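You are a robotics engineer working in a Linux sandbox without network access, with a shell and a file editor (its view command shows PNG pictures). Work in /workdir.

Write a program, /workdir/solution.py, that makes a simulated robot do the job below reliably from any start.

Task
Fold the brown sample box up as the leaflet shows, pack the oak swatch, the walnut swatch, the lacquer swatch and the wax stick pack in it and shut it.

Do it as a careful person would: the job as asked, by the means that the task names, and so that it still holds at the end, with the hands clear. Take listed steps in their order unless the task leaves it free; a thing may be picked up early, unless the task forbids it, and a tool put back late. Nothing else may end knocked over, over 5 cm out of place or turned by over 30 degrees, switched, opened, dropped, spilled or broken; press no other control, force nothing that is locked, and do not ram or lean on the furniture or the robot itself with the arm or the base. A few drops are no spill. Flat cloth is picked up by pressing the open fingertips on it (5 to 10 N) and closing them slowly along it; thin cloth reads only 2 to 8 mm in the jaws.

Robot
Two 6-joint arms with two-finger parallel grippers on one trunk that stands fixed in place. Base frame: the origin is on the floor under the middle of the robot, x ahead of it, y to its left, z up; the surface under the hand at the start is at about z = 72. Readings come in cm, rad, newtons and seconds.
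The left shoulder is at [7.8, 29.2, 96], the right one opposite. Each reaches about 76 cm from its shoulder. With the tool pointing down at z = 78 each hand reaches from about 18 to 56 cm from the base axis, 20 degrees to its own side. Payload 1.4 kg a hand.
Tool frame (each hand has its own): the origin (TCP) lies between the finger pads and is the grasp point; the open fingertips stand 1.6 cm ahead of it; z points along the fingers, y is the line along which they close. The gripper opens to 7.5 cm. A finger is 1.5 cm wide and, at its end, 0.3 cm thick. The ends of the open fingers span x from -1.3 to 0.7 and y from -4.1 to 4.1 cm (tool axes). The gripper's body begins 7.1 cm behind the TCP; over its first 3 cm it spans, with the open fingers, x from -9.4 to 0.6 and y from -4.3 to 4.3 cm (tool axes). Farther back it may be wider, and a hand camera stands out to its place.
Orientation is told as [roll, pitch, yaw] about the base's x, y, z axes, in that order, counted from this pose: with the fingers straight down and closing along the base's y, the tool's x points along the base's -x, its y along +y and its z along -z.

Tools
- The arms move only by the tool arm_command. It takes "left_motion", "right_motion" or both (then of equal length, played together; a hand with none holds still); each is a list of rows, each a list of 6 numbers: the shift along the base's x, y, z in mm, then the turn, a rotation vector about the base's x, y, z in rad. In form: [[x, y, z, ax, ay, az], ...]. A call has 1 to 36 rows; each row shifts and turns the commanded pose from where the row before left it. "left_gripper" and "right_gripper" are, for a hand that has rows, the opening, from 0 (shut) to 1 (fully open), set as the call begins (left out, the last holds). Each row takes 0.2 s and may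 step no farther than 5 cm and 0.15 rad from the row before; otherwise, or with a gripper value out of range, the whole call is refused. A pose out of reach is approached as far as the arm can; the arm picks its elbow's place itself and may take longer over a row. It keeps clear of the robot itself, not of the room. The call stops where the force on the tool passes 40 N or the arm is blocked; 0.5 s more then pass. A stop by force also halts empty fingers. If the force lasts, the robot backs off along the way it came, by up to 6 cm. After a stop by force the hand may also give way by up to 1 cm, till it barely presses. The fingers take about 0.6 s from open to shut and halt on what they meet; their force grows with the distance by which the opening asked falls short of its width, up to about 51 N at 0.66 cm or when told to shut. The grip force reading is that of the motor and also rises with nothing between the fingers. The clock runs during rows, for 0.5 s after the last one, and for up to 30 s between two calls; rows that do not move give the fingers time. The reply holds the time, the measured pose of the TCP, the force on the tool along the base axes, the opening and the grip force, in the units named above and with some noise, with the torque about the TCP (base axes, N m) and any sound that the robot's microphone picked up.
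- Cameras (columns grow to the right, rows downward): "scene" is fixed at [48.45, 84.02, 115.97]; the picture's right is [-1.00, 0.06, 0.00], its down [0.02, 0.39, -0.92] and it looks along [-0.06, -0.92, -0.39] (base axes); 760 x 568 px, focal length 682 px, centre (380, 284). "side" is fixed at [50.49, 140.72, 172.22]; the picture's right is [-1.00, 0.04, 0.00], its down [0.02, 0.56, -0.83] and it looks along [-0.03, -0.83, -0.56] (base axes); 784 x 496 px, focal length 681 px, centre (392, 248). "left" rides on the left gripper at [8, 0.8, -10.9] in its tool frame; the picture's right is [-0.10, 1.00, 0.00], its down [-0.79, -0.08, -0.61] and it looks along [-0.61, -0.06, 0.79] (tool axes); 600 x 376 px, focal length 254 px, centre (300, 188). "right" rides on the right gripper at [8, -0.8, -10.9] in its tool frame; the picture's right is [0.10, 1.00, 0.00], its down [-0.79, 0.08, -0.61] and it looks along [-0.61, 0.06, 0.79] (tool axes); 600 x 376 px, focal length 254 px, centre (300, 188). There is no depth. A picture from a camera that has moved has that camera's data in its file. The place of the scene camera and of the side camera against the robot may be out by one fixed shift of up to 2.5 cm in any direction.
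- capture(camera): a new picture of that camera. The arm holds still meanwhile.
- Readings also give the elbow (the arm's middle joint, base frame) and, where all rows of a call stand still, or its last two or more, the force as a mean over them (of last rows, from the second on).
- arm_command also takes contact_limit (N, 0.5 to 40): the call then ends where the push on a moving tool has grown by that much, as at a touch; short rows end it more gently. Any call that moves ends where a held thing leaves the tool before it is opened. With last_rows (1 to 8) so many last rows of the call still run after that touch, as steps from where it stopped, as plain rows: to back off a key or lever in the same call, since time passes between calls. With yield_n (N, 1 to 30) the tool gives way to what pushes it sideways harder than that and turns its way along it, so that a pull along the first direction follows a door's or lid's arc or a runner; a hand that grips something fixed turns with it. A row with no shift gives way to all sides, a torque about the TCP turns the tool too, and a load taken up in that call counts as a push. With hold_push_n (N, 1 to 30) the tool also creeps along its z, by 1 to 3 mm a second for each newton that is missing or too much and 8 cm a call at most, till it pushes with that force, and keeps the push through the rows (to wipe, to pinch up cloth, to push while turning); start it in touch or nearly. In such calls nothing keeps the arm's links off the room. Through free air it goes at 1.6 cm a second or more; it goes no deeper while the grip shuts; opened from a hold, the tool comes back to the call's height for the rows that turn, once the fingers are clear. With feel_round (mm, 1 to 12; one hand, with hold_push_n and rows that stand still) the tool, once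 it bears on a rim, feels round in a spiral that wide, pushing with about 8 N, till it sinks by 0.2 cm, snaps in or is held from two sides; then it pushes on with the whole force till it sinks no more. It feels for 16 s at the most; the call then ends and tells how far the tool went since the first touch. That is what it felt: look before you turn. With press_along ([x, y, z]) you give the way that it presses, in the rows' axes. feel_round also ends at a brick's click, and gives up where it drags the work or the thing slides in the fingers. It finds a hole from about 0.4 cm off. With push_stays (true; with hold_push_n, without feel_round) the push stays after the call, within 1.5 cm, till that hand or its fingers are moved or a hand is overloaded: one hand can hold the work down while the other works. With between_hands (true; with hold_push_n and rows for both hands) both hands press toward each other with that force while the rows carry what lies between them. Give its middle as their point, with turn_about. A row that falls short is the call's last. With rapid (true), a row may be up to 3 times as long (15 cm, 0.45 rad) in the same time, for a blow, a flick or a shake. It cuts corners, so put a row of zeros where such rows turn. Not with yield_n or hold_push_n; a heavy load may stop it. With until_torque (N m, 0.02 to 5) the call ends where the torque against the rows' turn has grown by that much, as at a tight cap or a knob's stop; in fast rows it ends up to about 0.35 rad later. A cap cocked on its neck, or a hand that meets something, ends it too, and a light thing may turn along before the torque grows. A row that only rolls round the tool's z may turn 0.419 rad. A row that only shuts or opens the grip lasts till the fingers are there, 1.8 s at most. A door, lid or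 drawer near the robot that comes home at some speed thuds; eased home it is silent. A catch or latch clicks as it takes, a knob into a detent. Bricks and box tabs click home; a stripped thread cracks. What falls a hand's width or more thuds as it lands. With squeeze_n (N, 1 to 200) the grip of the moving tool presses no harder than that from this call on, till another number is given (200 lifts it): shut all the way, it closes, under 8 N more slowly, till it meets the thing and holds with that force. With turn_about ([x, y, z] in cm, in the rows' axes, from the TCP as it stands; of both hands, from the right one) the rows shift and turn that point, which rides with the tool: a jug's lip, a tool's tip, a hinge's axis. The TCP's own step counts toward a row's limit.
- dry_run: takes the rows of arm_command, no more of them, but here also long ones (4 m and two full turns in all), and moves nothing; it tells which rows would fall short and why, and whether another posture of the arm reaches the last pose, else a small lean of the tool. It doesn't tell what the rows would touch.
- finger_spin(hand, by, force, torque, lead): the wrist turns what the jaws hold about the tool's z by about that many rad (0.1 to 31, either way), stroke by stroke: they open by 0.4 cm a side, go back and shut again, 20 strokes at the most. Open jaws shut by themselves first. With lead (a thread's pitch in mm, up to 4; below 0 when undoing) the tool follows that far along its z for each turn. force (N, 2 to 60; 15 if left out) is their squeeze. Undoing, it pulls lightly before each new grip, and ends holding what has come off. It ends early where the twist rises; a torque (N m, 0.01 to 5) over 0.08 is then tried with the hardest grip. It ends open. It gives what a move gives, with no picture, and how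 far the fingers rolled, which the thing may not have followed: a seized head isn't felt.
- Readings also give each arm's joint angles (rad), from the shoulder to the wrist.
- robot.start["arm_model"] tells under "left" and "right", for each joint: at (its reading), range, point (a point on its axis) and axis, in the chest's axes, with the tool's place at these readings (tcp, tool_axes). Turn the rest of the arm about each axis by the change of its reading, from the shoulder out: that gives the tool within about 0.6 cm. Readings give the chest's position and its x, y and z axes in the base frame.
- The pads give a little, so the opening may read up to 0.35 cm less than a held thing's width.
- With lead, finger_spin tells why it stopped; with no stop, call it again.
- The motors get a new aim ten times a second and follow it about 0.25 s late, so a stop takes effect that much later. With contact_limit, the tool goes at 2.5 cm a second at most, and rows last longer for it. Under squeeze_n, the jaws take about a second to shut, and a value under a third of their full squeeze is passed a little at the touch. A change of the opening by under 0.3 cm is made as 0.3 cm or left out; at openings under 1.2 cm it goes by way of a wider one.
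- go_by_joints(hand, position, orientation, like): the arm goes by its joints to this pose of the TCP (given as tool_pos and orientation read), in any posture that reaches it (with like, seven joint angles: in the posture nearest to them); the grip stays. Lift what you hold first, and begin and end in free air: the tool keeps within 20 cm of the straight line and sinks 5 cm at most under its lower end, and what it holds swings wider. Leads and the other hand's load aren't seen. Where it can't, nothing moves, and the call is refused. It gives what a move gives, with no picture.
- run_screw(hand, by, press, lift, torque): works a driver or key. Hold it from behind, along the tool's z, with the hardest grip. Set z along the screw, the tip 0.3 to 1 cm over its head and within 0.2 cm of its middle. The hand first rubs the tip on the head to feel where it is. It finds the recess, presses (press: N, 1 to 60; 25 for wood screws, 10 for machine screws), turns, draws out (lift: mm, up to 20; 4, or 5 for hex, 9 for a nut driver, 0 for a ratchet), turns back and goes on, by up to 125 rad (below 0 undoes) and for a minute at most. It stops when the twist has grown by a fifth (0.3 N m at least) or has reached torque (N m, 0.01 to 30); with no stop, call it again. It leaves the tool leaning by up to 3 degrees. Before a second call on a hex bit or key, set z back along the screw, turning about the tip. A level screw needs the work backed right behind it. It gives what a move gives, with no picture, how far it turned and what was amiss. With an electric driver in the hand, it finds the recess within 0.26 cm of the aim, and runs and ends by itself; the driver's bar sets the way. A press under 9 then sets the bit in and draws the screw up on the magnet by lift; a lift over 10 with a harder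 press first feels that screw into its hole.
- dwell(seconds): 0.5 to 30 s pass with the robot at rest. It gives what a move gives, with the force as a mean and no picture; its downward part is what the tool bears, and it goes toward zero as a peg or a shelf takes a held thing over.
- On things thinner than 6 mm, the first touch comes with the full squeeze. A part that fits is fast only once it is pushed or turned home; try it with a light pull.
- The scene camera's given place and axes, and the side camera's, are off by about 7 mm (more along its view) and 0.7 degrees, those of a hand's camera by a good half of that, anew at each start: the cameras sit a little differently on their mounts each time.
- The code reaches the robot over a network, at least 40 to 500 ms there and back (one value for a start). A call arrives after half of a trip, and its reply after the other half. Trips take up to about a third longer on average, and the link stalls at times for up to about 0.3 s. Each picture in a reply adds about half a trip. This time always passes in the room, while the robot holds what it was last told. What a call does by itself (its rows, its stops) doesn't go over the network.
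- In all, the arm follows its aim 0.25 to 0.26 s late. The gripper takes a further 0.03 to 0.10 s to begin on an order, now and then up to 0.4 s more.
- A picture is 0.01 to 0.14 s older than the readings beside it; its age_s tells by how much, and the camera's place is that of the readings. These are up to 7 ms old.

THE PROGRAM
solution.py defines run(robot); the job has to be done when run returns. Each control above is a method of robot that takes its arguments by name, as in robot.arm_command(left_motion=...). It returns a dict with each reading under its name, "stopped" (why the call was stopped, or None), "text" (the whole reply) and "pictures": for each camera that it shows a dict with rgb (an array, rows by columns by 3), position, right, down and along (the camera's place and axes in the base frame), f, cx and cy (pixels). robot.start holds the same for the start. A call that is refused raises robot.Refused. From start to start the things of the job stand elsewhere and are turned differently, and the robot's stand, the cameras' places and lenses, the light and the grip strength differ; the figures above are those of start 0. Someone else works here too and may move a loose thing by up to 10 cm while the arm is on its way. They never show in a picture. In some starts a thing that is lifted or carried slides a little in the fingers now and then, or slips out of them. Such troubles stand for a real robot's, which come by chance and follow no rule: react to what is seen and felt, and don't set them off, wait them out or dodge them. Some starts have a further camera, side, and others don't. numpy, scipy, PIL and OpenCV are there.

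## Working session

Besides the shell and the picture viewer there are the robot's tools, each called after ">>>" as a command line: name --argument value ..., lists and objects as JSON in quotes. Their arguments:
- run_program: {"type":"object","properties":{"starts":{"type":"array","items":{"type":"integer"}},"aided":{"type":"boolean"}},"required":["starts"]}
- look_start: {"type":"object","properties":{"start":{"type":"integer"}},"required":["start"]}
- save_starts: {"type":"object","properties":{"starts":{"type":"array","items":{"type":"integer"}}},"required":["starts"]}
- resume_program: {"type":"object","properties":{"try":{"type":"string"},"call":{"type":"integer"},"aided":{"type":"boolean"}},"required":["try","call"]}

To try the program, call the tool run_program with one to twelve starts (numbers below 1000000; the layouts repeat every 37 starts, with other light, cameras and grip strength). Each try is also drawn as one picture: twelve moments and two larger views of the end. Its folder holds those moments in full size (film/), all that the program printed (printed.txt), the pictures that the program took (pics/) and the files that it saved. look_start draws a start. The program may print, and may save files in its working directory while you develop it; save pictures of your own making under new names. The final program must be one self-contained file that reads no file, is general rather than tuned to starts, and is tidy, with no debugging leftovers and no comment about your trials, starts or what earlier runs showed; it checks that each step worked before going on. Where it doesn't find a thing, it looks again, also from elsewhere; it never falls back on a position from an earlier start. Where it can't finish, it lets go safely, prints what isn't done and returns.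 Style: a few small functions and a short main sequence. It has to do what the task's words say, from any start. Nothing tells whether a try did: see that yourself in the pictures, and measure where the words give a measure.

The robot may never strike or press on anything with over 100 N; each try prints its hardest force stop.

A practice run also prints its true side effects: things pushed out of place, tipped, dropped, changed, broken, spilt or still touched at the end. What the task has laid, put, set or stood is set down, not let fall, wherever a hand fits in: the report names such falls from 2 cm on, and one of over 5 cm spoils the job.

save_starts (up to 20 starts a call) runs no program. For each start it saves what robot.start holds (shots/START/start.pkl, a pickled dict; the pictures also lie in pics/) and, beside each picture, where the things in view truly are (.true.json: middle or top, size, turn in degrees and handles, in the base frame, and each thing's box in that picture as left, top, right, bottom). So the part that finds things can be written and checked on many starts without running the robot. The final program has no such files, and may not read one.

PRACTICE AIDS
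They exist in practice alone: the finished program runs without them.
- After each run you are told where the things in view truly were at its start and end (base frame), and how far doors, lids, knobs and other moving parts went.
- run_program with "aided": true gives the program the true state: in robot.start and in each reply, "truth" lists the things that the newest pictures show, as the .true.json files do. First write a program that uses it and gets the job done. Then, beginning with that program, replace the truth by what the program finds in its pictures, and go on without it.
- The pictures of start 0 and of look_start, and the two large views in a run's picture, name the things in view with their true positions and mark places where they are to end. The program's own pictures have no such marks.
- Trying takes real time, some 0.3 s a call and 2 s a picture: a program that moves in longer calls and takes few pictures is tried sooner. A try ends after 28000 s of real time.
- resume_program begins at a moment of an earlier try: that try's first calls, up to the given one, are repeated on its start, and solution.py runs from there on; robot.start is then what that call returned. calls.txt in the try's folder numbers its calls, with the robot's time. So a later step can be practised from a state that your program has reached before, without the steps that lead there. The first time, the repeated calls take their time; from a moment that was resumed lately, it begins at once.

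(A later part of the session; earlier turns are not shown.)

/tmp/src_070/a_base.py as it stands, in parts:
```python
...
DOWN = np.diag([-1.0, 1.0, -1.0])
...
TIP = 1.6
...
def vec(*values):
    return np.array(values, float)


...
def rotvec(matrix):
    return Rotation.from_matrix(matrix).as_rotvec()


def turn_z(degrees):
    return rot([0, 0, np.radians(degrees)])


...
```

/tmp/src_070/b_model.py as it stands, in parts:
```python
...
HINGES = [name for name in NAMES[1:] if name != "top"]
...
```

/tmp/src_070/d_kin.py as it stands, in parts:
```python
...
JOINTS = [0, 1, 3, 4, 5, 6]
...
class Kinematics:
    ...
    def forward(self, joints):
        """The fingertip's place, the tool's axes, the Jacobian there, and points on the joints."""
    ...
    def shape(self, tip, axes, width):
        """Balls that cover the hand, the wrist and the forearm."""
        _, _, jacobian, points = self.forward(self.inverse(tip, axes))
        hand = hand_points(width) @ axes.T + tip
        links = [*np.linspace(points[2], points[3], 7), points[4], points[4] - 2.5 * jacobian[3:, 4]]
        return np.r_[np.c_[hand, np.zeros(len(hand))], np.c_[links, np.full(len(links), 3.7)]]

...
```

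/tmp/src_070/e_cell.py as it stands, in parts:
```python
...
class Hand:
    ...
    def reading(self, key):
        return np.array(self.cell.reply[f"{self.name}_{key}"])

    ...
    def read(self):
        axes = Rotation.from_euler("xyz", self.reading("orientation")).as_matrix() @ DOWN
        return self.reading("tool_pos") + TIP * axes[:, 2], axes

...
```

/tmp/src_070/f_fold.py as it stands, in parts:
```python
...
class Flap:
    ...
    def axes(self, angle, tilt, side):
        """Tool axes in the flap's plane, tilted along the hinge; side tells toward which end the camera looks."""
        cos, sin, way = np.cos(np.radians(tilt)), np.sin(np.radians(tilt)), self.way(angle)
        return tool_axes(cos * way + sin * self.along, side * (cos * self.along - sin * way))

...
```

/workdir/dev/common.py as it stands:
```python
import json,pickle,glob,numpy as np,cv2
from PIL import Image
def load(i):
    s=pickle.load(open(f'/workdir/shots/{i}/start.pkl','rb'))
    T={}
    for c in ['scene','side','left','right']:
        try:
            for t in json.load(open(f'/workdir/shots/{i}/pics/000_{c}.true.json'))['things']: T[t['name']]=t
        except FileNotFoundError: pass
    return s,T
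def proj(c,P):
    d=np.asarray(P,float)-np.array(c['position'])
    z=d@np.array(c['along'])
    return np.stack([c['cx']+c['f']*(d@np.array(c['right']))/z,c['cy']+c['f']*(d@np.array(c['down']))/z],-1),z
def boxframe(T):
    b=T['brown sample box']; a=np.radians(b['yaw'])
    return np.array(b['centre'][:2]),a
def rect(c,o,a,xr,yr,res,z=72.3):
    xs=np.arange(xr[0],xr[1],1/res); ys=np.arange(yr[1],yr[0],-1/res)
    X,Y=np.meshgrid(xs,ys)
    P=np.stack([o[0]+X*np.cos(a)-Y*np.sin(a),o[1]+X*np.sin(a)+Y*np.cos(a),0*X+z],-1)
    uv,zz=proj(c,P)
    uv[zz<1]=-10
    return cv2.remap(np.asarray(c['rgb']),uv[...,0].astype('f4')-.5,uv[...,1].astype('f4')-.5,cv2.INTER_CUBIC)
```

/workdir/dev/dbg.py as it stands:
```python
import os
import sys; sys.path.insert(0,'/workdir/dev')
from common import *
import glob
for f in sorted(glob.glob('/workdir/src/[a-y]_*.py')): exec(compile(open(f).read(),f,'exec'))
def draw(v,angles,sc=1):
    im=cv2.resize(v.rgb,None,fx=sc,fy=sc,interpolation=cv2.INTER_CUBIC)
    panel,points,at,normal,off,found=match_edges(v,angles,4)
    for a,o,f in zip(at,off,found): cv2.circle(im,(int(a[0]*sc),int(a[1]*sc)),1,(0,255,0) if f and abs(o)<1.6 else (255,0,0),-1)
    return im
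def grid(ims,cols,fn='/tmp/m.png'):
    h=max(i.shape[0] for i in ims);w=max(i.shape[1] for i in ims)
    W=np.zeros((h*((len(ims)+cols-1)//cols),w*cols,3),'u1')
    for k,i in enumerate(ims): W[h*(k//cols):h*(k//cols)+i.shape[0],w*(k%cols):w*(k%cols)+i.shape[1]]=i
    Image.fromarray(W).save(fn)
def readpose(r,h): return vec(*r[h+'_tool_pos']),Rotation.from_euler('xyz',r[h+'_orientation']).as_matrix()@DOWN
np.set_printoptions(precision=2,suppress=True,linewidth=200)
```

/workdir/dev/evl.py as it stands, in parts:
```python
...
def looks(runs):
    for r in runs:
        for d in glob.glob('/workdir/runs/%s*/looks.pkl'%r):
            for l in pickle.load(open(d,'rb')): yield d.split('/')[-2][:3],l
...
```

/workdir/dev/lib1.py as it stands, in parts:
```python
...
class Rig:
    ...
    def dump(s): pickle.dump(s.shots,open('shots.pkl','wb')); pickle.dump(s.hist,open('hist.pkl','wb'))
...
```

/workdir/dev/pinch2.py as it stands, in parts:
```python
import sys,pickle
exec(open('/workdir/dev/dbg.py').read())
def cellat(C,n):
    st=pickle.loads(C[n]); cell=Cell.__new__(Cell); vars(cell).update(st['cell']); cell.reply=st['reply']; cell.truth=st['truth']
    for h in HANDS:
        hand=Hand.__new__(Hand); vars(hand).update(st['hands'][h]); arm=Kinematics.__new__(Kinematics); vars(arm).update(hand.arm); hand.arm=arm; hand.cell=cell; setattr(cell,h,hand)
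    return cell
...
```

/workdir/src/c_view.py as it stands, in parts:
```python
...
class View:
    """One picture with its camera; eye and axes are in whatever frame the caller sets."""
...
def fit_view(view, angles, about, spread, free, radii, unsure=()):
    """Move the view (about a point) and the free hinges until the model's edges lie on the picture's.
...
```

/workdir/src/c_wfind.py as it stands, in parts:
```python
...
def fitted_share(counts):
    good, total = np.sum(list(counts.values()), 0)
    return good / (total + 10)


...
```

```bash
cd /workdir; for s in 6 10 29; do echo "== $s"; awk '/^--- lift front/{p=1} /^--- (pinch wingL|arrange plan_pinch)/{if(p)exit} p' runs/070_start$s/log.txt | grep -v -e '^  trim' -e hazards -e items | sed -e 's/boxerr/be/' -e 's/ tip / /' -e 's/route/r/' -e 's/the force on the tool passed its limit at//' | cut -c1-118 | head -$([ $s = 6 ] && echo 62 || echo 44); done
```

```text
== 6
--- lift front left 0 42 1 [0.0,1.0,0.3] 24 65 -85
look 521 r 0.67 off [0.6,-0.5,0.2] [0.7,-1.3,1.8] be [0.6,-0.6] -2.0
  holding 522 r [0.2,1.6,0.1] w 0.0 g 44 F [0,1,22]  be [0.6,-0.6] -2.0
look 524 l 0.66 off [-0.4,0.9,-1.1] [3.7,0.6,0.0] be [0.7,-1.1] -1.7 inner 70/73
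  around 527 l [-0.0,-13.9,3.1] w 2.99 g 0 F [1,-1,0] inner=73 be [0.7,-1.1] -1.7
  gripped 528 l [-0.0,-13.9,3.0] w 0.21 g 57 F [2,0,0] inner=70 be [0.7,-1.1] -1.7
  r 529 l [0.1,-12.7,4.2] w 0.21 g 56 F [6,-2,-2] front=11 inner=79 be [0.7,-1.1] -1.7
  r 530 l [0.2,-11.5,5.9] w 0.21 g 57 F [6,-4,-3] front=30 inner=71 be [0.7,-1.1] -1.7
  r 531 l [0.2,-10.2,7.3] w 0.21 g 57 F [8,-6,-2] front=49 inner=52 be [0.6,-1.1] -1.7
  r 532 l [0.3,-8.3,8.3] w 0.21 g 57 F [3,-5,-2] front=71 inner=30 be [0.6,-1.1] -1.7
  r 533 l [0.1,-10.9,6.8] w 0.21 g 56 F [6,-4,0] front=44 inner=58 be [0.6,-1.0] -1.7
  r 534 l [0.1,-11.7,5.9] w 0.21 g 57 F [2,0,1] front=32 inner=69 be [0.6,-1.0] -1.7
look 537 l 0.71 off [-0.1,0.7,-1.6] [4.7,0.6,0.1] be [0.2,-1.2] -1.6 front 26/32 inner 71/67
--- arrange plan_close (34, -21) -210
--- steer sideR right 11 -3 0 1 to (34, -21) -210 room 18.56
look 541 r 0.77 off [0.1,-0.7,-0.4] [-0.5,-0.4,1.8] be [0.7,-0.7] -1.6 sideR 89/89
  around 544 r [8.4,-3.3,3.1] w 2.99 g 0 F [-1,0,1] sideR=89 be [0.7,-0.7] -1.6
  gripped 545 r [8.5,-3.2,3.0] w 0.21 g 57 F [0,0,1] sideR=89 be [0.1,-0.7] -1.6
  steered 547 r [8.6,-3.2,3.1] w 0.21 g 57 F [-1,0,0] sideR=88 be [0.0,-0.6] -1.6
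look 550 r 0.83 off [0.1,-0.7,-0.6] [-0.4,-0.6,1.8] be [0.5,-0.6] -1.7
--- close front 2 35 1 [2.0,5.0,0.3] 24 65 -85 -4.5 12 180 65
look 552 r 0.66 off [0.4,-0.6,-0.1] [0.2,-1.3,1.8] be [0.3,-0.9] -1.7
  holding 553 r [2.2,5.7,-0.1] w 0.0 g 43 F [1,-1,17]  be [0.3,-0.9] -1.7
look 555 l 0.86 off [-0.0,0.5,-1.3] [1.9,1.3,-0.1] be [0.3,-0.9] -1.7 inner 70/67 front 28/32
  r 556 l [2.3,-11.1,4.3] w 7.15 g 0 F [1,-1,0] front=32 be [0.3,-0.9] -1.7
  r 557 l [2.7,-11.2,2.5] w 7.15 g 0 F [3,-3,6] front=32 be [0.3,-0.9] -1.7
  felt -0.19 [2.87,-2.73,5.8]
  r 562 l [2.4,-9.0,3.0] w 7.15 g 0 F [1,0,0] top=10 front=32 inner=67 be [0.3,-0.9] -1.7
  r 563 l [2.2,-7.1,4.1] w 7.15 g 0 F [1,-1,0] top=10 front=41 inner=67 be [0.3,-0.9] -1.7
  r 564 l [2.0,-5.8,4.4] w 7.18 g 1 F [1,-2,-1] top=10 front=57 inner=67 be [0.3,-0.9] -1.7
  r 565 l [2.0,-5.4,4.9] w 7.2 g 2 F [-1,-4,-2] top=10 front=63 inner=67 be [0.3,-0.9] -1.7
  r 566 l [2.1,-5.1,5.4] w 7.2 g 2 F [0,-6,-1] top=10 front=77 inner=67 be [0.3,-0.9] -1.7
  r 567 l [2.2,-4.8,5.6] w 7.2 g 3 F [0,-9,2] top=10 front=90 inner=67 be [0.3,-0.8] -1.7
  r 568 l [2.2,-5.4,4.5] w 4.42 g 2 F [0,-7,5] top=16 front=90 inner=96 be [0.2,-0.4] -1.7
STOP 569 stopped in row 2 (left hand): the held thing left the tool; the commanded pose is now the measured one
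  r 570 l [3.2,-5.2,2.9] w 3.95 g 2 F [-3,2,2] top=21 front=83 inner=130 be [-0.0,0.0] -1.7
  r 571 l [4.4,-5.1,1.0] w 3.61 g 0 F [-1,0,5] top=22 front=88 inner=146 be [-0.0,0.0] -1.7
  r 572 l [4.6,-5.3,0.5] w 3.02 g 0 F [1,2,4] top=22 front=89 inner=150 be [-0.0,0.0] -1.7
  r 573 l [4.5,-5.6,0.6] w 2.29 g 14 F [1,2,2] top=25 front=90 inner=158 be [-0.0,0.0] -1.7
  r 575 l [4.1,-5.7,1.1] w 2.26 g 2 F [2,2,-1] top=29 front=90 inner=160 be [-0.1,-0.0] -1.7
  soft 576 l [4.0,-5.9,1.1] w 1.95 g 10 F [1,3,0] top=33 front=90 inner=163 be [-0.1,-0.0] -2.7
  down 577 l [4.5,-5.9,0.3] w 1.48 g 11 F [1,2,13] top=44 front=91 inner=171 be [-0.1,-0.0] -2.7
look 580 r 0.66 off [0.2,-0.0,0.1] [1.1,-0.7,2.2] be [0.2,-0.5] -2.3 inner 175/171
  r 586 r [-4.7,-7.2,5.4] w 0.0 g 44 F [-1,1,9] top=46 front=91 inner=171 be [0.2,-0.5] -2.3
  r 587 r [-4.8,-6.9,5.0] w 0.0 g 43 F [2,1,29] top=69 front=90 inner=174 be [0.2,-0.5] -2.3
  r 588 l [2.6,-6.9,2.3] w 2.34 g 0 F [0,1,0] top=70 front=90 inner=174 be [0.2,-0.5] -2.3
  soft 589 l [2.5,-6.6,2.5] w 1.17 g 12 F [1,-1,0] top=69 front=90 inner=174 be [0.2,-0.5] -2.3
  down 590 l [3.1,-6.3,1.7] w 1.17 g 12 F [0,0,15] top=69 front=90 inner=174 be [0.2,-0.5] -2.3
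  r 592 l [3.1,-7.1,1.4] w 2.34 g 0 F [0,1,-1] top=69 front=90 inner=175 be [0.3,-0.6] -2.3
  soft 593 l [2.9,-6.8,1.8] w 1.04 g 9 F [1,0,0] top=69 front=90 inner=177 be [0.3,-0.6] -2.3
  down 594 l [3.5,-6.5,0.7] w 1.04 g 10 F [0,2,12] top=69 front=90 inner=178 be [0.3,-0.6] -2.3
  r 596 l [3.0,-7.3,1.8] w 2.31 g 0 F [0,-1,-1] top=69 front=90 inner=178 be [0.3,-0.6] -3.3
  soft 597 l [2.9,-6.9,2.2] w 0.91 g 14 F [-1,0,0] top=77 front=90 inner=180 be [0.4,-0.6] -3.3
TXT 598 heard: click, click
  down 598 l [3.4,-6.7,1.5] w 0.94 g 14 F [1,0,16] top=88 front=90 inner=181 be [0.4,-0.6] -3.3
STOP 600 stopped in row 2 (left hand):  51 N (the readings are from after the stop); the commanded pose is now the mea
!!! FAILED 600 fold_front stopped in row 2 (left hand):  51 N (the readings are from after the stop); the commanded po
located 613 4 [35.25,-20.91] 147.06 be [-0.2,0.7] -1.1 front=88 inner=169 sideR=89 fearR=88 sideL=86 fearL=88
--- close front 2 35 1 [0.0,4.0,0.3] 24 65 -85 -4.5 12 180 65
look 616 r 0.61 off [0.4,0.4,0.2] [0.1,-1.2,1.4] be [-0.1,-0.0] -1.8
  holding 617 r [-0.7,4.0,0.1] w 0.0 g 44 F [0,2,26]  be [-0.1,-0.0] -1.8
look 619 l 0.86 off [0.3,1.0,-1.2] [1.9,0.2,0.2] be [-0.0,-0.2] -1.8 inner 169/179 front 87/89
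== 10
--- lift front left 0 30 1 [0.0,5.0,0.3] 24 65 -85
look 447 r 0.65 off [0.1,-0.9,-0.1] [-0.1,1.5,0.8] be [0.1,-0.5] -2.3
  holding 448 r [-0.5,5.6,-0.0] w 0.0 g 9 F [0,-1,16]  be [0.1,-0.5] -2.3
look 450 l 0.8 off [-0.1,0.9,-1.2] [4.7,0.9,-0.4] be [-0.2,-0.5] -1.4 inner 78/80
  around 453 l [0.2,-13.6,3.1] w 3.0 g 0 F [1,0,0] inner=80 be [-0.2,-0.5] -1.4
  gripped 454 l [0.2,-13.6,3.1] w 0.19 g 52 F [1,0,1] inner=78 be [-0.2,-0.5] -1.4
  r 455 l [0.0,-12.1,4.0] w 0.19 g 52 F [2,-1,-1] front=11 inner=88 be [-0.2,-0.5] -1.4
  r 456 l [0.1,-11.0,5.7] w 0.19 g 52 F [4,-3,-3] front=21 inner=86 be [-0.2,-0.5] -1.4 tilt 3
  r 457 l [0.1,-9.8,7.0] w 0.22 g 52 F [5,-4,-2] front=38 inner=70 be [-0.2,-0.5] -1.4 tilt 3
  r 458 l [0.0,-8.0,7.9] w 0.22 g 52 F [-3,-2,-2] front=61 inner=49 be [-0.2,-0.4] -1.4 tilt 2
  r 459 l [-0.0,-9.7,6.8] w 0.19 g 53 F [-3,0,-1] front=48 inner=61 be [-0.3,-0.4] -2.4 tilt 1
  r 460 l [0.0,-10.6,5.6] w 0.19 g 52 F [2,0,-1] front=36 inner=73 be [-0.2,-0.4] -2.4
look 463 l 0.7 off [0.2,1.0,-1.2] [5.8,-0.4,-0.3] be [-0.4,-0.7] -2.3 front 27/28 inner 74/73
--- close front 2 35 1 [0.0,4.0,0.3] 24 65 -85 -6 12 180 65
look 467 r 0.64 off [-0.2,-0.8,-0.3] [0.1,1.6,0.8] be [-0.2,-0.6] -2.4
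  holding 468 r [-0.6,4.8,-0.2] w 0.0 g 9 F [1,-2,15]  be [-0.2,-0.6] -2.4
look 470 l 0.78 off [-0.0,0.2,-1.6] [3.5,-0.3,0.5] be [-0.2,-0.5] -2.4 inner 77/73 front 24/28
  r 471 l [2.5,-11.4,4.1] w 7.2 g 0 F [1,1,0] front=28 be [-0.2,-0.5] -2.4
  r 472 l [2.7,-11.4,2.6] w 7.15 g 0 F [3,0,6] front=28 be [-0.2,-0.5] -2.4
  felt -0.19 [3.17,-0.31,6.0]
  r 475 l [2.1,-8.9,3.1] w 7.2 g 0 F [0,-1,0] front=28 top=2 inner=73 be [-0.2,-0.5] -2.4
  r 476 l [1.8,-7.4,4.1] w 7.2 g 0 F [1,-1,-1] front=38 top=2 inner=73 be [-0.2,-0.5] -2.4
  r 477 l [1.7,-6.1,4.5] w 7.2 g 1 F [-1,-2,-2] front=54 top=2 inner=73 be [-0.1,-0.5] -2.4
  r 478 l [1.8,-5.6,5.1] w 7.22 g 2 F [0,-4,-1] front=61 top=2 inner=72 be [-0.1,-0.5] -1.4
  r 479 l [2.2,-4.9,5.7] w 7.22 g 1 F [0,-6,2] front=73 top=2 inner=72 be [-0.1,-0.1] -0.4
  r 480 l [2.4,-4.4,6.1] w 7.22 g 2 F [1,-7,3] front=91 top=2 inner=72 be [-0.1,-0.1] -0.4
  r 481 l [2.4,-5.2,4.8] w 4.54 g 1 F [1,-6,6] front=91 top=4 inner=85 be [0.0,0.2] 0.6
  r 482 l [2.7,-4.9,3.4] w 3.89 g 1 F [-1,-1,5] front=90 top=8 inner=118 be [0.0,0.3] 0.6
STOP 483 stopped in row 3 (left hand): the held thing left the tool; the commanded pose is now the measured one
  r 484 l [2.5,-4.6,2.8] w 3.38 g 2 F [-3,0,6] front=90 top=13 inner=130 be [-0.2,0.5] -0.4
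STOP 485 stopped in row 3 (left hand): the held thing left the tool; the commanded pose is now the measured one
STOP 486 stopped in row 1 (left hand): the held thing left the tool; the commanded pose is now the measured one
  r 487 l [2.5,-4.7,2.3] w 3.07 g 2 F [-2,3,5] front=90 top=18 inner=143 be [-0.3,0.7] -0.4
STOP 488 stopped in row 2 (left hand): the held thing left the tool; the commanded pose is now the measured one
  r 489 l [2.3,-4.9,2.1] w 2.35 g 2 F [0,3,4] front=90 top=30 inner=156 be [-0.4,0.8] -1.4
  r 491 l [2.1,-5.1,2.6] w 2.35 g 2 F [-1,5,-2] front=90 top=29 inner=154 be [-0.4,0.8] -1.4
  soft 492 l [2.1,-5.1,2.6] w 1.82 g 8 F [0,4,0] front=90 top=33 inner=159 be [-0.4,0.8] -1.4
  down 493 l [2.8,-5.3,0.9] w 0.96 g 9 F [-3,4,10] front=91 top=57 inner=179 be [-0.4,0.8] -1.4
look 496 r 0.6 off [0.2,-0.3,-0.0] [0.6,1.2,1.5] be [0.3,-0.2] -2.7 inner 175/179
  r 502 r [-6.3,-7.1,5.1] w 0.0 g 9 F [1,1,5] front=90 top=60 inner=180 be [0.3,-0.2] -2.7
  r 503 r [-6.5,-6.9,4.8] w 0.0 g 9 F [0,-3,23] front=90 top=64 inner=180 be [0.3,-0.2] -2.7
  r 504 l [2.8,-7.0,2.2] w 2.3 g 0 F [2,1,-2] front=90 top=69 inner=177 be [0.4,-0.3] -2.7
  soft 505 l [2.7,-6.7,2.3] w 0.91 g 10 F [0,1,0] front=90 top=70 inner=180 be [0.5,-0.5] -3.7
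TXT 506 heard: click, click
== 29
--- lift front left 0 15 1 [0.0,5.0,0.3] 24 65 -85
look 501 r 0.53 off [0.3,-1.0,-0.0] [-1.0,0.3,0.2] be [0.8,-0.5] -2.7
!!! FAILED 501 fold_front the box is not where it should be
located 512 4 [32.09,-15.86] 141.13 be [0.2,0.4] -3.1 inner=72 sideR=92 fearR=91 sideL=86 fearL=89
--- lift front left 0 15 1 [0.0,5.0,0.3] 24 65 -85
look 515 r 0.6 off [0.3,-0.6,0.1] [0.3,1.1,0.3] be [0.4,-0.0] -3.0
  holding 516 r [-0.0,5.1,0.0] w 0.0 g 38 F [1,0,19]  be [0.4,-0.0] -3.0
look 518 l 0.82 off [-0.2,1.3,-0.7] [4.2,0.9,0.4] be [0.9,-0.4] -3.3 inner 71/74
  around 521 l [0.1,-14.0,2.8] w 3.04 g 0 F [1,1,0] inner=74 be [0.9,-0.4] -3.3
  gripped 522 l [-0.1,-13.9,2.9] w 0.2 g 51 F [2,0,2] inner=69 be [0.9,-0.4] -3.3
  r 523 l [-0.3,-12.5,4.1] w 0.22 g 51 F [4,-2,-2] inner=80 front=12 be [0.7,-0.5] -4.3
  r 524 l [-0.2,-11.2,6.1] w 0.22 g 51 F [-1,-1,-2] inner=69 front=32 be [0.8,-0.6] -4.3 tilt 1
  r 525 l [-0.1,-9.8,7.2] w 0.22 g 51 F [1,-3,-2] inner=51 front=51 be [0.7,-0.5] -4.3
  r 526 l [0.0,-7.9,8.1] w 0.22 g 51 F [1,-4,-3] inner=29 front=74 be [0.7,-0.5] -4.3
  r 527 l [-0.2,-10.4,6.8] w 0.22 g 51 F [-3,1,0] inner=56 front=47 be [0.7,-0.5] -4.3
  r 528 l [-0.2,-11.6,5.6] w 0.22 g 51 F [6,-1,0] inner=70 front=32 be [0.7,-0.5] -4.3
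look 531 l 0.6 off [-0.2,1.3,-0.9] [5.7,0.7,0.7] be [0.7,-0.6] -4.0 front 30/32 inner 69/69
--- close front 2 35 1 [0.0,4.0,0.3] 24 65 -85 -6 12 180 65
look 535 r 0.6 off [0.3,-1.1,0.2] [-0.0,1.8,0.5] be [0.5,-0.4] -3.8
  holding 536 r [-0.2,4.2,0.1] w 0.0 g 37 F [-2,1,23]  be [0.5,-0.4] -3.8
look 538 l 0.77 off [-0.2,0.9,-1.5] [4.2,-0.2,1.9] be [0.4,-0.4] -3.8 inner 71/69 front 30/32
  r 539 l [2.1,-11.7,4.2] w 7.2 g 0 F [1,0,0] front=32 be [0.4,-0.4] -3.8
  r 540 l [2.4,-11.6,2.7] w 7.18 g 0 F [5,-3,6] front=32 be [0.4,-0.4] -3.8
  felt 0.02 [4.61,-2.95,6.5]
  r 544 l [1.7,-8.9,3.5] w 7.2 g 0 F [-2,-1,-2] inner=69 front=32 be [0.4,-0.4] -3.8
  r 545 l [1.6,-7.2,4.6] w 7.2 g 0 F [-1,-1,-1] inner=69 front=44 be [0.4,-0.4] -3.8
  r 546 l [1.5,-5.8,5.0] w 7.22 g 0 F [0,-2,-1] inner=69 front=59 be [0.4,-0.4] -3.8
  r 547 l [1.6,-5.2,5.6] w 7.24 g 2 F [-1,-4,1] inner=69 front=72 be [0.4,-0.4] -3.8
  r 548 l [1.8,-4.6,6.1] w 7.24 g 2 F [-1,-5,-1] inner=69 front=90 be [0.5,-0.3] -3.8
  r 549 l [1.8,-4.9,6.3] w 7.24 g 2 F [1,-7,2] inner=69 front=90 be [0.5,-0.3] -3.8
  r 550 l [1.9,-5.7,5.2] w 4.56 g 2 F [1,-6,3] top=3 inner=80 front=90 be [0.5,-0.2] -3.8
  r 551 l [2.5,-5.5,3.3] w 3.88 g 2 F [-4,-1,2] top=8 inner=122 front=90 be [0.5,-0.2] -3.8
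  r 552 l [4.4,-5.5,0.9] w 3.52 g 1 F [-2,1,3] top=10 inner=143 front=89 be [0.5,-0.2] -3.8
  r 553 l [4.8,-5.8,0.3] w 3.04 g 1 F [0,1,2] top=12 inner=150 front=90 be [0.5,-0.2] -3.8
  r 554 l [4.8,-5.9,0.3] w 2.44 g 20 F [-1,0,1] top=19 inner=156 front=91 be [0.6,-0.3] -3.8
  r 556 l [4.5,-6.1,0.5] w 2.44 g 10 F [0,3,-3] top=19 inner=156 front=91 be [0.6,-0.3] -3.8
  soft 557 l [4.5,-6.2,0.5] w 2.44 g 11 F [0,3,-3] top=19 inner=156 front=91 be [0.6,-0.3] -3.8
  down 558 l [5.0,-5.9,-0.0] w 2.44 g 11 F [2,2,14] top=20 inner=156 front=91 be [0.6,-0.3] -3.8
look 561 r 0.68 off [0.3,-0.8,0.2] [0.3,1.6,0.3] be [0.7,-0.5] -4.0 inner 175/156
  r 564 r [-6.2,-7.1,5.5] w 0.0 g 37 F [-1,-1,10] top=20 inner=156 front=91 be [0.7,-0.5] -4.0
  r 565 r [-6.3,-7.0,5.2] w 0.0 g 37 F [1,-1,28] top=20 inner=156 front=91 be [0.7,-0.5] -4.0
  r 566 l [4.6,-6.4,0.5] w 2.44 g 10 F [3,1,-4] top=20 inner=156 front=91 be [0.7,-0.5] -4.0
  soft 567 l [4.6,-6.5,0.5] w 2.44 g 10 F [3,1,-3] top=20 inner=156 front=91 be [0.7,-0.5] -4.0
  down 568 l [5.1,-6.2,0.0] w 2.36 g 12 F [3,2,13] top=22 inner=157 front=91 be [0.8,-0.6] -4.0
```

```bash
cd /workdir; cat > dev/flexdata.py <<'E'
import sys,pickle
__name__='x'; exec(open('/workdir/dev/pinch2.py').read())
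D=[]
for d in sum([sorted(glob.glob('/workdir/runs/'+a+'*')) for a in sys.argv[1:]],[]):
    C=pickle.load(open(d+'/cps.pkl','rb')); sh={int(m[1]):float(m[2]) for m in re.finditer(r'^look (\d+) \w (\S+)',open(d+'/log.txt').read(),re.M)}
    for l in pickle.load(open(d+'/looks.pkl','rb')):
        if sh[l['n']]<.7 or l['n'] not in C: continue
        c=cellat(C,l['n']); h=getattr(c,l['hand']); b=c.truth['box']
        if b['call']!=l['n'] or b.get('tilt'): continue
        T=turn_z(b['yaw']); axes=l['axes']@h.mount[1].T; tip=l['eye']-axes@(h.mount[0]-TIP*Z)
        axes_r=Rotation.from_euler("xyz",h.reading("orientation")).as_matrix()@DOWN; tip_r=h.reading('tool_pos')+TIP*axes_r[:,2]
        D.append(dict(key=(d[-2:],l['hand']),n=l['n'],arm=vars(h.arm),q=h.reading('joint angles')[JOINTS],read=(tip_r,axes_r),true=(T@tip+vec(*b['centre'][:2],72),T@axes)))
pickle.dump(D,open('/tmp/flex.pkl','wb')); print(len(D))
E
python3 dev/flexdata.py 070
cat > dev/flexfit.py <<'E'
import sys,pickle
exec(open('/workdir/dev/dbg.py').read())
D=pickle.load(open('/tmp/flex.pkl','rb')); keys=sorted({d['key'] for d in D})
def feats(d):
    arm=Kinematics.__new__(Kinematics); vars(arm).update(d['arm']); tip,axes,J,P=arm.forward(d['q']); A=J[3:].T
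    tq=lambda p,upto: np.array([(i<upto)*np.cross(p-P[i],-Z)@A[i] for i in range(6)])/100*9.81
    return J,tq(tip+axes@vec(-3.5,0,-14),6),tq(P[3],3),tq(P[2],2),axes
F=[feats(d) for d in D]; Yv=np.array([np.r_[d['true'][0]-d['read'][0],rotvec(d['true'][1]@d['read'][1].T)] for d in D]); W=np.r_[np.ones(3)/.3,np.ones(3)/np.radians(.7)]
def fit(cols,percols,prior,name):
    M=[]
    for d,f in zip(D,F):
        g=cols(f); p=percols(f); row=np.zeros((6,g.shape[1]+len(keys)*p.shape[1])); row[:,:g.shape[1]]=g; k=g.shape[1]+keys.index(d['key'])*p.shape[1]; row[:,k:k+p.shape[1]]=p; M.append(row)
    M=np.array(M); n=g.shape[1]; pr=np.r_[np.full(n,1e-4),np.tile(1/np.array(prior)**2,len(keys))]; w=np.ones(Yv.shape)
    for _ in range(5):
        A=(M*(W*w)[...,None]).reshape(-1,M.shape[2]); x=np.linalg.solve(A.T@A+np.diag(pr),A.T@(Yv*W*w).ravel()); R=Yv-M@x; w=1/np.sqrt(1+(R*W/2)**2)
    print(name,'rms',np.r_[R[:,:3].std(0),np.degrees(R[:,3:].std(0))],'\n   ',np.round(x[:n]*1000,1)); return x[n:].reshape(len(keys),-1),R
const=lambda f:np.eye(6); 
fit(lambda f:np.zeros((6,1)),const,[1,1,1,.1,.1,.1],'const')
joints=lambda f:np.c_[f[0],np.r_[f[4],np.zeros((3,3))],np.r_[np.zeros((3,3)),f[4]]]; PJ=[.02]*6+[.3]*3+[.01]*3
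fit(lambda f:np.zeros((6,1)),joints,PJ,'joint offsets')
lin=lambda f:np.c_[f[0]*f[1],(f[0]*f[2])[:,1:3]]
fit(lin,joints,PJ,'linear flex')
tot=lambda f:f[1]+1.0*f[2]+.8*f[3]
x,R=fit(lambda f:np.c_[f[0]*tot(f),f[0]*np.tanh(tot(f)/.1)],joints,PJ,'flex+play')
print(np.c_[np.degrees(x[:,:6]),x[:,6:9],np.degrees(x[:,9:])].round(1))
E
python3 dev/flexfit.py
```

```text
348
const rms [0.23 0.29 0.25 0.65 0.76 0.48] 
    [0.]
joint offsets rms [0.2  0.23 0.18 0.45 0.6  0.4 ] 
    [0.]
linear flex rms [0.19 0.23 0.18 0.46 0.59 0.4 ] 
    [  0.    6.9  -2.1   8.3  -9.2 -32.1  -5.9   2.4]
flex+play rms [0.19 0.23 0.18 0.45 0.58 0.4 ] 
    [  0.   -0.9   3.5  12.8 -38.7 349.2   0.   28.6 -32.8  -0.9   4.8 -41.3]
[[-0.3  1.1 -1.7  3.4  2.4 -3.1 -0.2  0.   0.   0.4  0.8  0.8]
 [-0.3 -0.6  0.1  1.3 -0.2  0.7  0.  -0.1  0.2  0.  -0.   0.2]
 [-0.1 -0.5  0.4 -0.1  0.6  0.4  0.1 -0.1 -0.   0.1 -0.2 -0.1]
 [-2.1  0.4  0.2  0.7 -2.7 -1.1  0.1 -0.1 -0.2 -0.5  0.5 -0.3]
 [ 0.1 -0.1  0.2  0.8  1.2 -2.7 -0.2  0.  -0.1 -0.1  0.3  0.7]
 [ 0.3  1.8 -3.   5.2  3.1 -2.4  0.4 -0.3 -0.1 -0.6 -0.6 -0.5]
 [-0.4  0.9 -0.9  3.1  1.4 -3.5 -0.2 -0.  -0.3 -0.4  0.8  0.9]
 [-1.  -0.4  0.   1.4 -0.3  2.1  0.1  0.   0.1 -0.1 -0.2  0.5]
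 [-1.8  0.3  1.2  2.3 -0.2 -1.6 -0.1  0.2 -0.2  0.2  0.9  0.4]
 [ 0.2 -1.9  1.8 -1.4 -0.6 -1.   0.  -0.   0.1 -0.2 -0.1 -0.2]
 [-1.4  0.2  0.1  2.1 -0.7 -2.4 -0.  -0.1 -0.1  0.1  0.2  0.6]
 [-0.4 -1.1  1.6 -0.8 -0.1 -0.6 -0.2  0.3  0.  -0.3 -0.4 -0.2]]
```

```bash
cd /workdir; python3 - <<'E'
s=open('dev/flexdata.py').read()
s=s.replace("if sh[l['n']]<.7 or l['n'] not in C: continue","if l['n'] not in C: continue")
s=s.replace("        T=turn_z(b['yaw']);","""        A={**l['angles'],**{k:v for k,v in l['truth'].items() if k in HINGES}}
        v=View(dict(rgb=l['rgb'],position=l['eye'],right=l['axes'][:,0],down=l['axes'][:,1],along=l['axes'][:,2],f=l['f'],cx=l['centre'][0],cy=l['centre'][1]))
        cn=fit_view(v,A,l['tip'],vec(2,2,2,6,6,6),{k:4 for k in ('bearR','bearL','lid','tuck','wingR','wingL') if abs(A[k])>3},(16,10,6,4,3,3))
        if fitted_share(cn)<.72 or sum(g for g,_ in cn.values())<90: continue
        l['eye'],l['axes']=v.eye,v.axes
        T=turn_z(b['yaw']);""")
open('dev/flexdata.py','w').write(s)
E
python3 dev/flexdata.py 070; cat >> dev/flexfit.py <<'E'
for k in keys[4:8]:
    ii=[i for i,d in enumerate(D) if d['key']==k]; ii=sorted(ii,key=lambda i:-np.linalg.norm(Yv[i,3:]-np.median(Yv[ii,3:],0)))[:3]+ii[:1]
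    for i in ii: print(k,D[i]['n'],D[i]['q'],Yv[i,:3],np.degrees(Yv[i,3:]).round(1),'res',R[i,:3].round(1),np.degrees(R[i,3:]).round(1))
E
python3 dev/flexfit.py
```

```text
435
const rms [0.27 0.33 0.27 0.68 0.59 0.48] 
    [0.]
joint offsets rms [0.18 0.25 0.17 0.32 0.38 0.36] 
    [0.]
linear flex rms [0.17 0.25 0.18 0.32 0.36 0.37] 
    [  0.    4.9  -4.4  14.7 -15.1 -26.2  -3.7   3.6]
flex+play rms [0.17 0.26 0.17 0.32 0.36 0.37] 
    [   0.    -0.4    2.2   15.7  -41.7 -672.6    0.    21.9  -26.5   -1.     4.4   68.3]
[[-0.1  1.  -1.6  3.4  2.7 -3.  -0.2  0.1  0.2  0.5  0.6  0.7]
 [-0.4 -0.5  0.2  1.2 -0.3  0.6 -0.  -0.1  0.2  0.  -0.1  0.2]
 [-0.1 -0.7  1.2 -0.9  0.7  0.4  0.1 -0.2 -0.1  0.  -0.1 -0.1]
 [-2.1 -0.2  0.4  1.2 -2.9 -0.9  0.1  0.1  0.  -0.4 -0.2 -0.2]
 [-0.   0.2 -0.2  1.3  1.1 -2.8 -0.1  0.  -0.  -0.   0.2  0.7]
 [ 0.1  1.8 -4.2  6.9  2.8 -2.5  0.5 -0.3  0.4  0.1 -0.6 -0.5]
 [-0.4  1.1 -1.3  3.6  1.7 -3.5 -0.1 -0.  -0.  -0.1  0.3  0.9]
 [-0.8 -0.6  0.1  1.4 -0.2  2.2 -0.1  0.1  0.2 -0.  -0.3  0.5]
 [-1.7  0.5  1.2  2.1 -0.2 -1.4 -0.1  0.1 -0.2  0.1  0.7  0.3]
 [ 0.1 -1.9  2.  -1.6 -0.5 -1.2 -0.  -0.   0.1 -0.3 -0.3 -0.3]
 [-1.3  0.3  0.4  1.8 -0.5 -2.3 -0.  -0.1 -0.1  0.1  0.2  0.6]
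 [-0.4 -1.1  1.8 -1.1 -0.3 -0.5 -0.3  0.3  0.  -0.  -0.4 -0.2]]
('22', 'left') 38 [ 0.48  1.19  0.9   0.81  0.8  -0.3 ] [ 0.13  0.43 -0.58] [ 1.4 -1.2 -2. ] res [0.1 0.1 0.2] [0.5 0.2 0.2]
('22', 'left') 50 [ 0.79  0.64  1.68  0.26  1.53 -0.28] [ 0.25  0.58 -0.62] [ 3.5 -0.7 -3.1] res [-0.  0. -0.] [ 0.1  0.  -0.8]
('22', 'left') 666 [0.63 0.65 1.61 0.64 1.51 0.77] [ 0.09  0.8  -0.46] [ 2.5  0.2 -2.7] res [-0.1  0.1  0.1] [0.2 0.  0.4]
('22', 'left') 38 [ 0.48  1.19  0.9   0.81  0.8  -0.3 ] [ 0.13  0.43 -0.58] [ 1.4 -1.2 -2. ] res [0.1 0.1 0.2] [0.5 0.2 0.2]
('22', 'right') 69 [-0.62  0.54  2.47  0.41  0.73  0.2 ] [ 0.03  1.47 -0.2 ] [-0.   3.1  2.7] res [0.1 1.9 0.3] [0.7 0.6 0.5]
('22', 'right') 82 [-0.09  0.22  2.94 -0.64  1.17  1.15] [ 0.09  0.42 -1.73] [-3.8  4.3  0.4] res [-0.5  0.7  0.3] [-0.   0.3  0. ]
('22', 'right') 65 [-0.43  0.56  2.58  0.04  0.65  0.5 ] [ 0.2   1.12 -0.59] [-1.4  3.4  2.1] res [-0.1  1.4  0.5] [0.2 0.8 0.5]
('22', 'right') 12 [ 0.52  0.92  1.21  0.99  1.51 -1.44] [ 0.49 -1.26 -0.03] [-4.1  2.9  2.6] res [0.4 0.1 0.3] [-0.1  0.3 -0.5]
('29', 'left') 582 [1.   0.48 1.98 0.04 1.7  0.26] [ 0.68  1.85 -1.43] [ 6.4 -1.  -3. ] res [ 0.2  0.7 -0.3] [ 0.1 -0.3 -0.9]
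('29', 'left') 822 [ 0.99  0.82  1.35  0.46  1.82 -0.21] [ 0.79  1.65 -1.47] [ 6.3  0.1 -3.3] res [ 0.4  0.3 -0.6] [-0.1  0.3 -0.9]
('29', 'left') 498 [0.8  0.54 1.87 0.1  1.5  0.17] [ 0.24  1.3  -1.62] [ 5.2 -0.4 -2.4] res [-0.1  0.1 -0.4] [-0.5 -0.3 -0.2]
('29', 'left') 168 [0.61 0.69 1.59 0.58 1.53 0.72] [-0.07  1.4  -0.85] [ 4.5  1.5 -3.4] res [0. 0. 0.] [ 0.2 -0.1  0.1]
('29', 'right') 52 [-0.38  0.35  2.45  0.09  0.97  0.03] [0.04 0.19 0.17] [ 2.4  2.5 -2.5] res [-0.1  0.1  0.1] [0.4 0.6 0.6]
('29', 'right') 94 [0.67 1.22 0.84 1.24 2.36 0.83] [ 0.07 -0.38 -0.27] [ 0.8 -1.2 -2.5] res [-0.2  0.3 -0.1] [ 0.6  0.  -0. ]
('29', 'right') 790 [ 0.21  0.21  2.99 -0.64  1.83 -1.62] [ 0.03 -0.38 -0.63] [ 2.2  0.6 -2.5] res [ 0.1 -0.   0. ] [ 0.7 -0.4  0.3]
('29', 'right') 38 [-0.05  0.66  1.7   0.76  1.51  0.19] [0.16 0.1  0.09] [ 0.4  1.  -3.2] res [0.2 0.3 0.2] [0.1 0.1 0.4]
```

```bash
cd /workdir; dev/calls 070_start6 598 600 | cut -c1-230; for s in 10 29; do echo "== $s"; awk '/^--- pinch wingL/{p=1} p' runs/070_start$s/log.txt | grep -v -e '^  trim' -e hazards -e route -e '^  shut' -e '^  held'| sed -e 's/boxerr/be/' -e 's/ tip / /' -e 's/the force on the tool passed its limit at//' -e 's/off \[[^]]*\] \[[^]]*\]//' | cut -c1-100 | grep -e '^---' -e STOP -e FAIL -e sight -e items -e 'look.*/' -e picked -e ' set ' -e around | head -62; done
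```

```text
598 arm_command {} t 1459.0
    l 14 rows sum [-46.54  64.5  -83.34   0.24   0.19  -0.02] max 10 -> [34.85, -14.26, 75.88] F [-0.8, 0.7, 16.0] w 0.94 J [1.03 0.9  0.   1.49 0.2  1.81 0.42]
     heard: click, click
599 dwell {'seconds': 4} t 1463.7
600 arm_command {'left_gripper': 0.53} t 1464.6
    l 6 rows sum [ 31.09 -62.18  72.87  -0.24  -0.19   0.02] max 20 -> [35.08, -13.62, 75.46] F [0.3, -1.5, 0.0] w 3.72 J [1.03 0.91 0.   1.5  0.2  1.82 0.42]
    STOP stopped in row 2 (left hand): the force on the tool passed its limit at 51 N (the readings are from after the stop); the commanded pose is now the measured one
== 10
--- pinch wingL right 1.5 1
look 542 r 0.81  be [-0.5,-0.5] -2.6 wingL 1/0
look 551 r 0.82  be [-0.6,-0.6] -2.7 wingL 18/17
--- pinch wingL right 1.5 1
look 553 r 0.83  be [-0.5,-0.6] -2.8 wingL 16/17
look 563 r 0.79  be [-0.6,-0.8] -2.3 wingL 31/34
--- roll wingL 135.62 right 1.5 -15 1
look 565 r 0.89  be [-0.8,-0.7] -2.4 wingL 33/34
  around 570 r [-9.0,21.2,1.1] w 3.12 g 0 F [-1,0,0] wingL=34 be [-0.8,-0.7] -2.4
look 577 r 0.82  be [-0.7,-0.4] -3.2 wingL 79/81
--- arrange plan_press (34, -13) -190
--- steer sideR right 11 3 0 1 to (34, -13) -190 room 12.04
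look 579 r 0.74  be [-0.5,0.3] -3.2 sideR 91/90
  around 583 r [8.6,3.0,3.2] w 3.0 g 0 F [0,0,1] sideR=90 be [-0.5,0.3] -3.2
--- press wingL right 161.02 1.5 1
look 591 r 0.77  be [-0.4,-0.5] -2.7 wingL 80/81
look 609 r 0.81  be [-0.6,-0.3] -2.6 wingL 86/87
--- press wingL right 161.02 1.5 1
look 611 r 0.81  be [-0.6,-0.3] -2.7 wingL 86/87
look 629 r 0.81  be [-0.6,-0.5] -2.4 wingL 91/93
--- steer sideR right 11 3 0 1 to (40, -13) -170 room 5.0
look 631 r 0.77  be [-0.3,0.2] -2.5 sideR 91/90
  around 636 r [8.4,2.7,3.3] w 3.07 g 0 F [0,0,1] sideR=90 be [-0.3,0.2] -2.5
--- pinch tuck right 0 1
look 644 r 0.8  be [-0.8,-0.6] -2.6 tuck -0/1
look 656 r 0.81  be [-0.8,-0.6] -2.3 tuck 28/26
--- roll tuck 132.2 right 0 0 1
look 658 r 0.89  be [-1.0,-0.6] -2.4 tuck 26/26
  around 664 r [0.0,28.1,1.0] w 3.14 g 0 F [-1,0,-1] tuck=26 be [-1.0,-0.6] -2.4
look 671 r 0.8  be [-0.8,-0.4] -2.0 tuck 78/79
--- pinch wingR right 1.5 1
look 673 r 0.75  be [-0.5,-0.1] -1.9 wingR 1/1
look 684 r 0.74  be [-0.5,-0.2] -1.7 wingR 27/22
--- roll wingR 135.21 right 1.5 -15 1
look 686 r 0.83  be [-0.6,-0.0] -1.7 wingR 26/22
  around 690 r [10.0,21.1,1.1] w 3.07 g 0 F [4,-2,5] wingR=22 be [-0.6,-0.0] -1.7
look 697 r 0.85  be [-0.5,0.1] -2.2 wingR 77/77
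--- press wingR right 161.02 1.5 1
look 699 r 0.74  be [-0.6,-0.3] -2.0 wingR 79/77
look 717 r 0.71  be [-0.6,-0.1] -1.7 wingR 93/92
--- raise right wingL 1.5 15 1 -35 [4.0,-1.0,0.3] 26 0 -45
look 723 r 0.8  be [-0.8,-0.5] -2.3 wingL 91/93
  around 728 r [-8.4,21.0,3.0] w 2.98 g 0 F [-1,0,0] wingL=93 be [-0.8,-0.5] -2.3
look 739 r 0.84  be [-0.6,-0.4] -2.2 back 32/34 lid 3/-0
--- carry oak swatch left 270 22 1 0 [-3.2,3.3,0.3] -360
  sight 743 oak swatch [-0.9,-0.3,-0.1] -1.14
  sight 746 oak swatch [0.4,0.3,-0.3] -0.45
  picked 749 l [-22.9,-33.4,0.1] w 4.49 g 13 F [0,0,1]  be [-0.6,-0.5] -2.2
  set 757 l [-3.3,5.2,1.1] w 4.46 g 12 F [-1,1,2]  be [-0.6,-0.5] -2.2
--- carry walnut swatch left 0 30 1 0 [3.2,3.3,0.3] -90
  sight 761 walnut swatch [-0.4,0.3,-0.2] -3.53
  sight 764 walnut swatch [1.1,-0.3,0.1] 79.18
!!! FAILED 764 pack walnut swatch the walnut swatch was moved
items lac [55.6,10.5] wax [65.6,12.0]
!!! FAILED 775 pack walnut swatch the walnut swatch is not to be seen
items lac [55.4,10.7] wax [65.4,12.2]
!!! FAILED 784 pack walnut swatch the walnut swatch is not to be seen
items lac [55.4,10.8] wax [65.4,12.3]
!!! FAILED 793 pack walnut swatch the walnut swatch is not to be seen
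items lac [55.4,10.8] wax [65.4,12.3]
!!! FAILED 802 pack walnut swatch the walnut swatch is not to be seen
items lac [55.4,10.8] wax [65.4,12.3]
== 29
--- pinch wingL right 1.5 1
look 596 r 0.61  be [-0.4,-1.2] -4.4 wingL -0/0
look 604 r 0.75  be [-0.6,-1.1] -4.1 wingL 22/22
--- arrange plan_roll (34, -17) -200
--- steer sideR right 11 3 0 1 to (34, -17) -200 room 8.64
look 606 r 0.75  be [0.1,0.3] -4.1 sideR 92/92
  around 609 r [8.3,2.8,3.2] w 3.0 g 0 F [0,0,0] sideR=92 be [0.1,0.3] -4.1
--- roll wingL 134.15 right -0.5 0 1
look 617 r 0.68  be [-0.6,-1.1] -4.2 wingL 20/22
  around 620 r [-11.3,18.8,1.3] w 3.02 g 0 F [-4,-1,5] wingL=22 be [-0.6,-1.1] -4.2
STOP 622 stopped in row 19 (right hand):  50 N (the readings are from after the stop); the commanded
look 625 r 0.58  be [-0.2,-0.7] -4.9 wingL 50/49
--- roll wingL 111.16 right -0.5 0 -1
look 627 r 0.81  be [-0.7,-0.8] -4.7 wingL 50/49
  around 631 r [-9.7,19.0,2.2] w 3.0 g 0 F [-1,0,0] wingL=49 be [-0.7,-0.8] -4.7
look 638 r 0.81  be [-0.5,-1.3] -3.9 wingL 65/65
--- arrange plan_press (34, -17) -190
--- steer sideR right 11 -3 0 1 to (34, -17) -190 room 8.71
look 641 r 0.87  be [0.5,0.4] -4.3 sideR 92/92
  around 646 r [8.5,-3.1,3.5] w 3.0 g 0 F [0,0,0] sideR=92 be [0.5,0.4] -4.3
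--- steer sideR right 11 3 0 1 to (34, -17) -190 room 6.11
look 654 r 0.75  be [0.3,-0.1] -4.7 sideR 93/92
  around 660 r [8.3,2.9,3.3] w 3.0 g 0 F [1,0,1] sideR=92 be [0.3,-0.1] -4.7
--- press wingL right 161.02 1.5 1
look 668 r 0.61  be [-0.4,-1.0] -4.7 wingL 65/65
STOP 678 stopped in row 1 (right hand):  44 N (the readings are from after the stop); the commanded 
!!! FAILED 678 fold_flap wingL (1.5, 4, -0.5) 88 95 stopped in row 1 (right hand):  44 N (the readin
items wal [34.5,16.9] lac [48.6,-55.1] wax [44.4,19.5]
--- arrange plan_press (37, -17) -200
--- steer sideR right 11 3 0 1 to (37, -17) -200 room 10.57
look 692 r 0.85  be [0.5,1.2] -3.4 sideR 94/92
  around 698 r [9.0,3.0,3.4] w 3.04 g 0 F [0,1,0] sideR=92 be [0.5,1.2] -3.4
--- arrange plan_press (34, -17) -190
--- steer sideR right 11 3 0 1 to (34, -17) -190 room 8.98
look 706 r 0.67  be [0.5,0.9] -3.5 sideR 94/92
  around 712 r [8.9,2.7,3.4] w 2.98 g 0 F [-1,0,0] sideR=92 be [0.5,0.9] -3.5
--- press wingL right 161.02 1.5 1
look 720 r 0.55  be [0.3,-0.4] -3.7 wingL 72/72
look 737 r 0.74  be [-0.0,-0.4] -3.6 wingL 89/91
--- steer sideR right 11 3 0 1 to (40, -13) -170 room 5.23
look 739 r 0.77  be [0.5,0.6] -3.2 sideR 94/92
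  around 745 r [8.4,3.0,3.2] w 3.04 g 0 F [0,1,0] sideR=92 be [0.5,0.6] -3.2
--- pinch tuck right 0 1
look 753 r 0.77  be [-0.8,-0.9] -3.1 tuck -1/1
look 762 r 0.79  be [-0.8,-0.9] -3.8 tuck 29/29
--- roll tuck 132.2 right 0 0 1
look 764 r 0.82  be [-1.0,-1.0] -3.8 tuck 28/29
  around 770 r [-0.1,28.0,0.9] w 3.08 g 0 F [-1,2,1] tuck=29 be [-1.0,-1.0] -3.8
look 777 r 0.7  be [-0.8,-1.0] -3.6 tuck 76/78
--- pinch wingR right 1.5 1
look 779 r 0.66  be [-0.3,-0.4] -3.6 wingR 2/2
look 788 r 0.67  be [-0.2,-0.3] -2.7 wingR 26/22
--- roll wingR 135.05 right 1.5 -15 1
look 790 r 0.8  be [-0.1,-0.2] -2.2 wingR 29/22
  around 793 r [11.0,21.2,0.9] w 3.08 g 0 F [10,-10,17] wingR=22 be [-0.1,-0.2] -2.2
look 800 r 0.75  be [-0.3,0.1] -3.7 wingR 79/78
--- press wingR right 161.02 1.5 1
look 802 r 0.59  be [-0.5,-0.3] -3.6 wingR 80/78
look 819 r 0.6  be [-0.5,-0.2] -3.6 wingR 94/92
--- raise right wingL 1.5 15 1 -35 [0.0,-1.0,0.3] 30 35 -45
look 825 r 0.71  be [-0.7,-0.9] -4.1 wingL 88/90
  around 831 r [-8.5,21.0,3.0] w 3.04 g 0 F [0,1,0] wingL=90 be [-0.7,-0.9] -4.1
```

```bash
cd /workdir; dev/calls 070_start29 621 622 | cut -c1-200;  dev/calls 070_start29 676 678 | cut -c1-200; W=120 dev/part 070_start29 670 678; grep -A1 'stopped in row' runs/070_start29/calls.txt | head -3 | cut -c1-200; python3 - <<'E'
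exec(open('/workdir/dev/dbg.py').read())
import glob
f=sorted(glob.glob('runs/070_start10/pics/*.png')); n=[x for x in f if 758<=int(x.split('/')[-1].split('_')[0])<=776]; print([x.split('/')[-1] for x in n])
grid([np.array(Image.open(x).convert('RGB').resize((600,376))) for x in n[:6]],3)
E
```

```text
621 arm_command {'squeeze_n': 200, 'right_gripper': 0.0} t 1520.7
    r 6 rows sum [ 10.84  -5.   -12.09  -0.     0.     0.  ] max 17 -> [34.3, -38.33, 74.93] F [0.9, 0.7, 7.9] w 0.22 J [-0.23  1.1   0.    1.34  1.41  1.42 -1.4 ]
622 arm_command {} t 1525.2
    r 27 rows sum [-67.46  29.71  10.57  -0.59  -1.24  -0.04] max 13 -> [29.95, -36.16, 76.83] F [-2.3, -0.1, 4.7] w 0.2 J [-0.01  0.21  0.    2.64  0.05  1.69 -1.12]
    STOP stopped in row 19 (right hand): the force on the tool passed its limit at 50 N (the readings are from after the stop); the commanded pose is now the measured one
676 arm_command {'right_gripper': np.float64(0.62)} t 1651.8
    r 1 rows sum [-2.48 -0.   -1.47 -0.01 -0.02  0.  ] max 3 -> [31.8, -38.98, 74.51] F [-4.3, 6.7, 35.3] w 4.58 J [-0.16  0.36  0.    2.83 -0.52  1.59 -1.51]
677 arm_command {'right_gripper': np.float64(0.54)} t 1652.9
    r 1 rows sum [-2.53  0.71 -1.    0.    0.   -0.  ] max 3 -> [31.68, -38.91, 74.43] F [-4.0, 6.4, 34.9] w 4.06 J [-0.15  0.37  0.    2.83 -0.54  1.6  -1.51]
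678 arm_command {'right_gripper': np.float64(0.46)} t 1654.3
    r 1 rows sum [-2.57  1.83  0.11  0.02  0.04 -0.  ] max 3 -> [33.38, -39.5, 75.59] F [0.3, -1.4, 2.5] w 3.48 J [-0.15  0.35  0.    2.81 -0.54  1.62 -1.52]
    STOP stopped in row 1 (right hand): the force on the tool passed its limit at 44 N (the readings are from after the stop); the commanded pose is now the measured one
  route 671 r tip [-6.9,21.1,0.3] w 7.48 g 0 F [-1,-1,6] wingL=65 boxerr [-0.4,-1.0] -4.7
  route 672 r tip [-6.8,21.0,0.1] w 7.48 g 0 F [-1,-3,15] wingL=65 boxerr [-0.4,-1.0] -4.7
  route 673 r tip [-5.2,20.9,1.0] w 6.3 g 0 F [0,-3,28] wingL=85 boxerr [-0.5,-1.0] -4.7
  route 674 r tip [-4.8,20.9,1.1] w 5.82 g 0 F [0,-2,27] wingL=94 boxerr [-0.5,-1.0] -4.7
  route 675 r tip [-4.5,20.9,1.1] w 5.24 g 0 F [4,-4,34] wingL=104 boxerr [-0.5,-1.0] -4.7
  route 676 r tip [-4.2,20.9,1.1] w 4.58 g 0 F [6,-6,35] wingL=114 boxerr [-0.5,-1.0] -4.7
  route 677 r tip [-4.1,20.9,1.0] w 4.06 g 0 F [5,-5,35] wingL=124 boxerr [-0.5,-1.0] -4.7
STOP 678 stopped in row 1 (right hand): the force on the tool passed its limit at 44 N (the readings are from after the 
!!! FAILED 678 fold_flap wingL (1.5, 4, -0.5) 88 95 stopped in row 1 (right hand): the force on the tool passed its limi
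['766_right.png', '769_left.png', '772_right.png']
```

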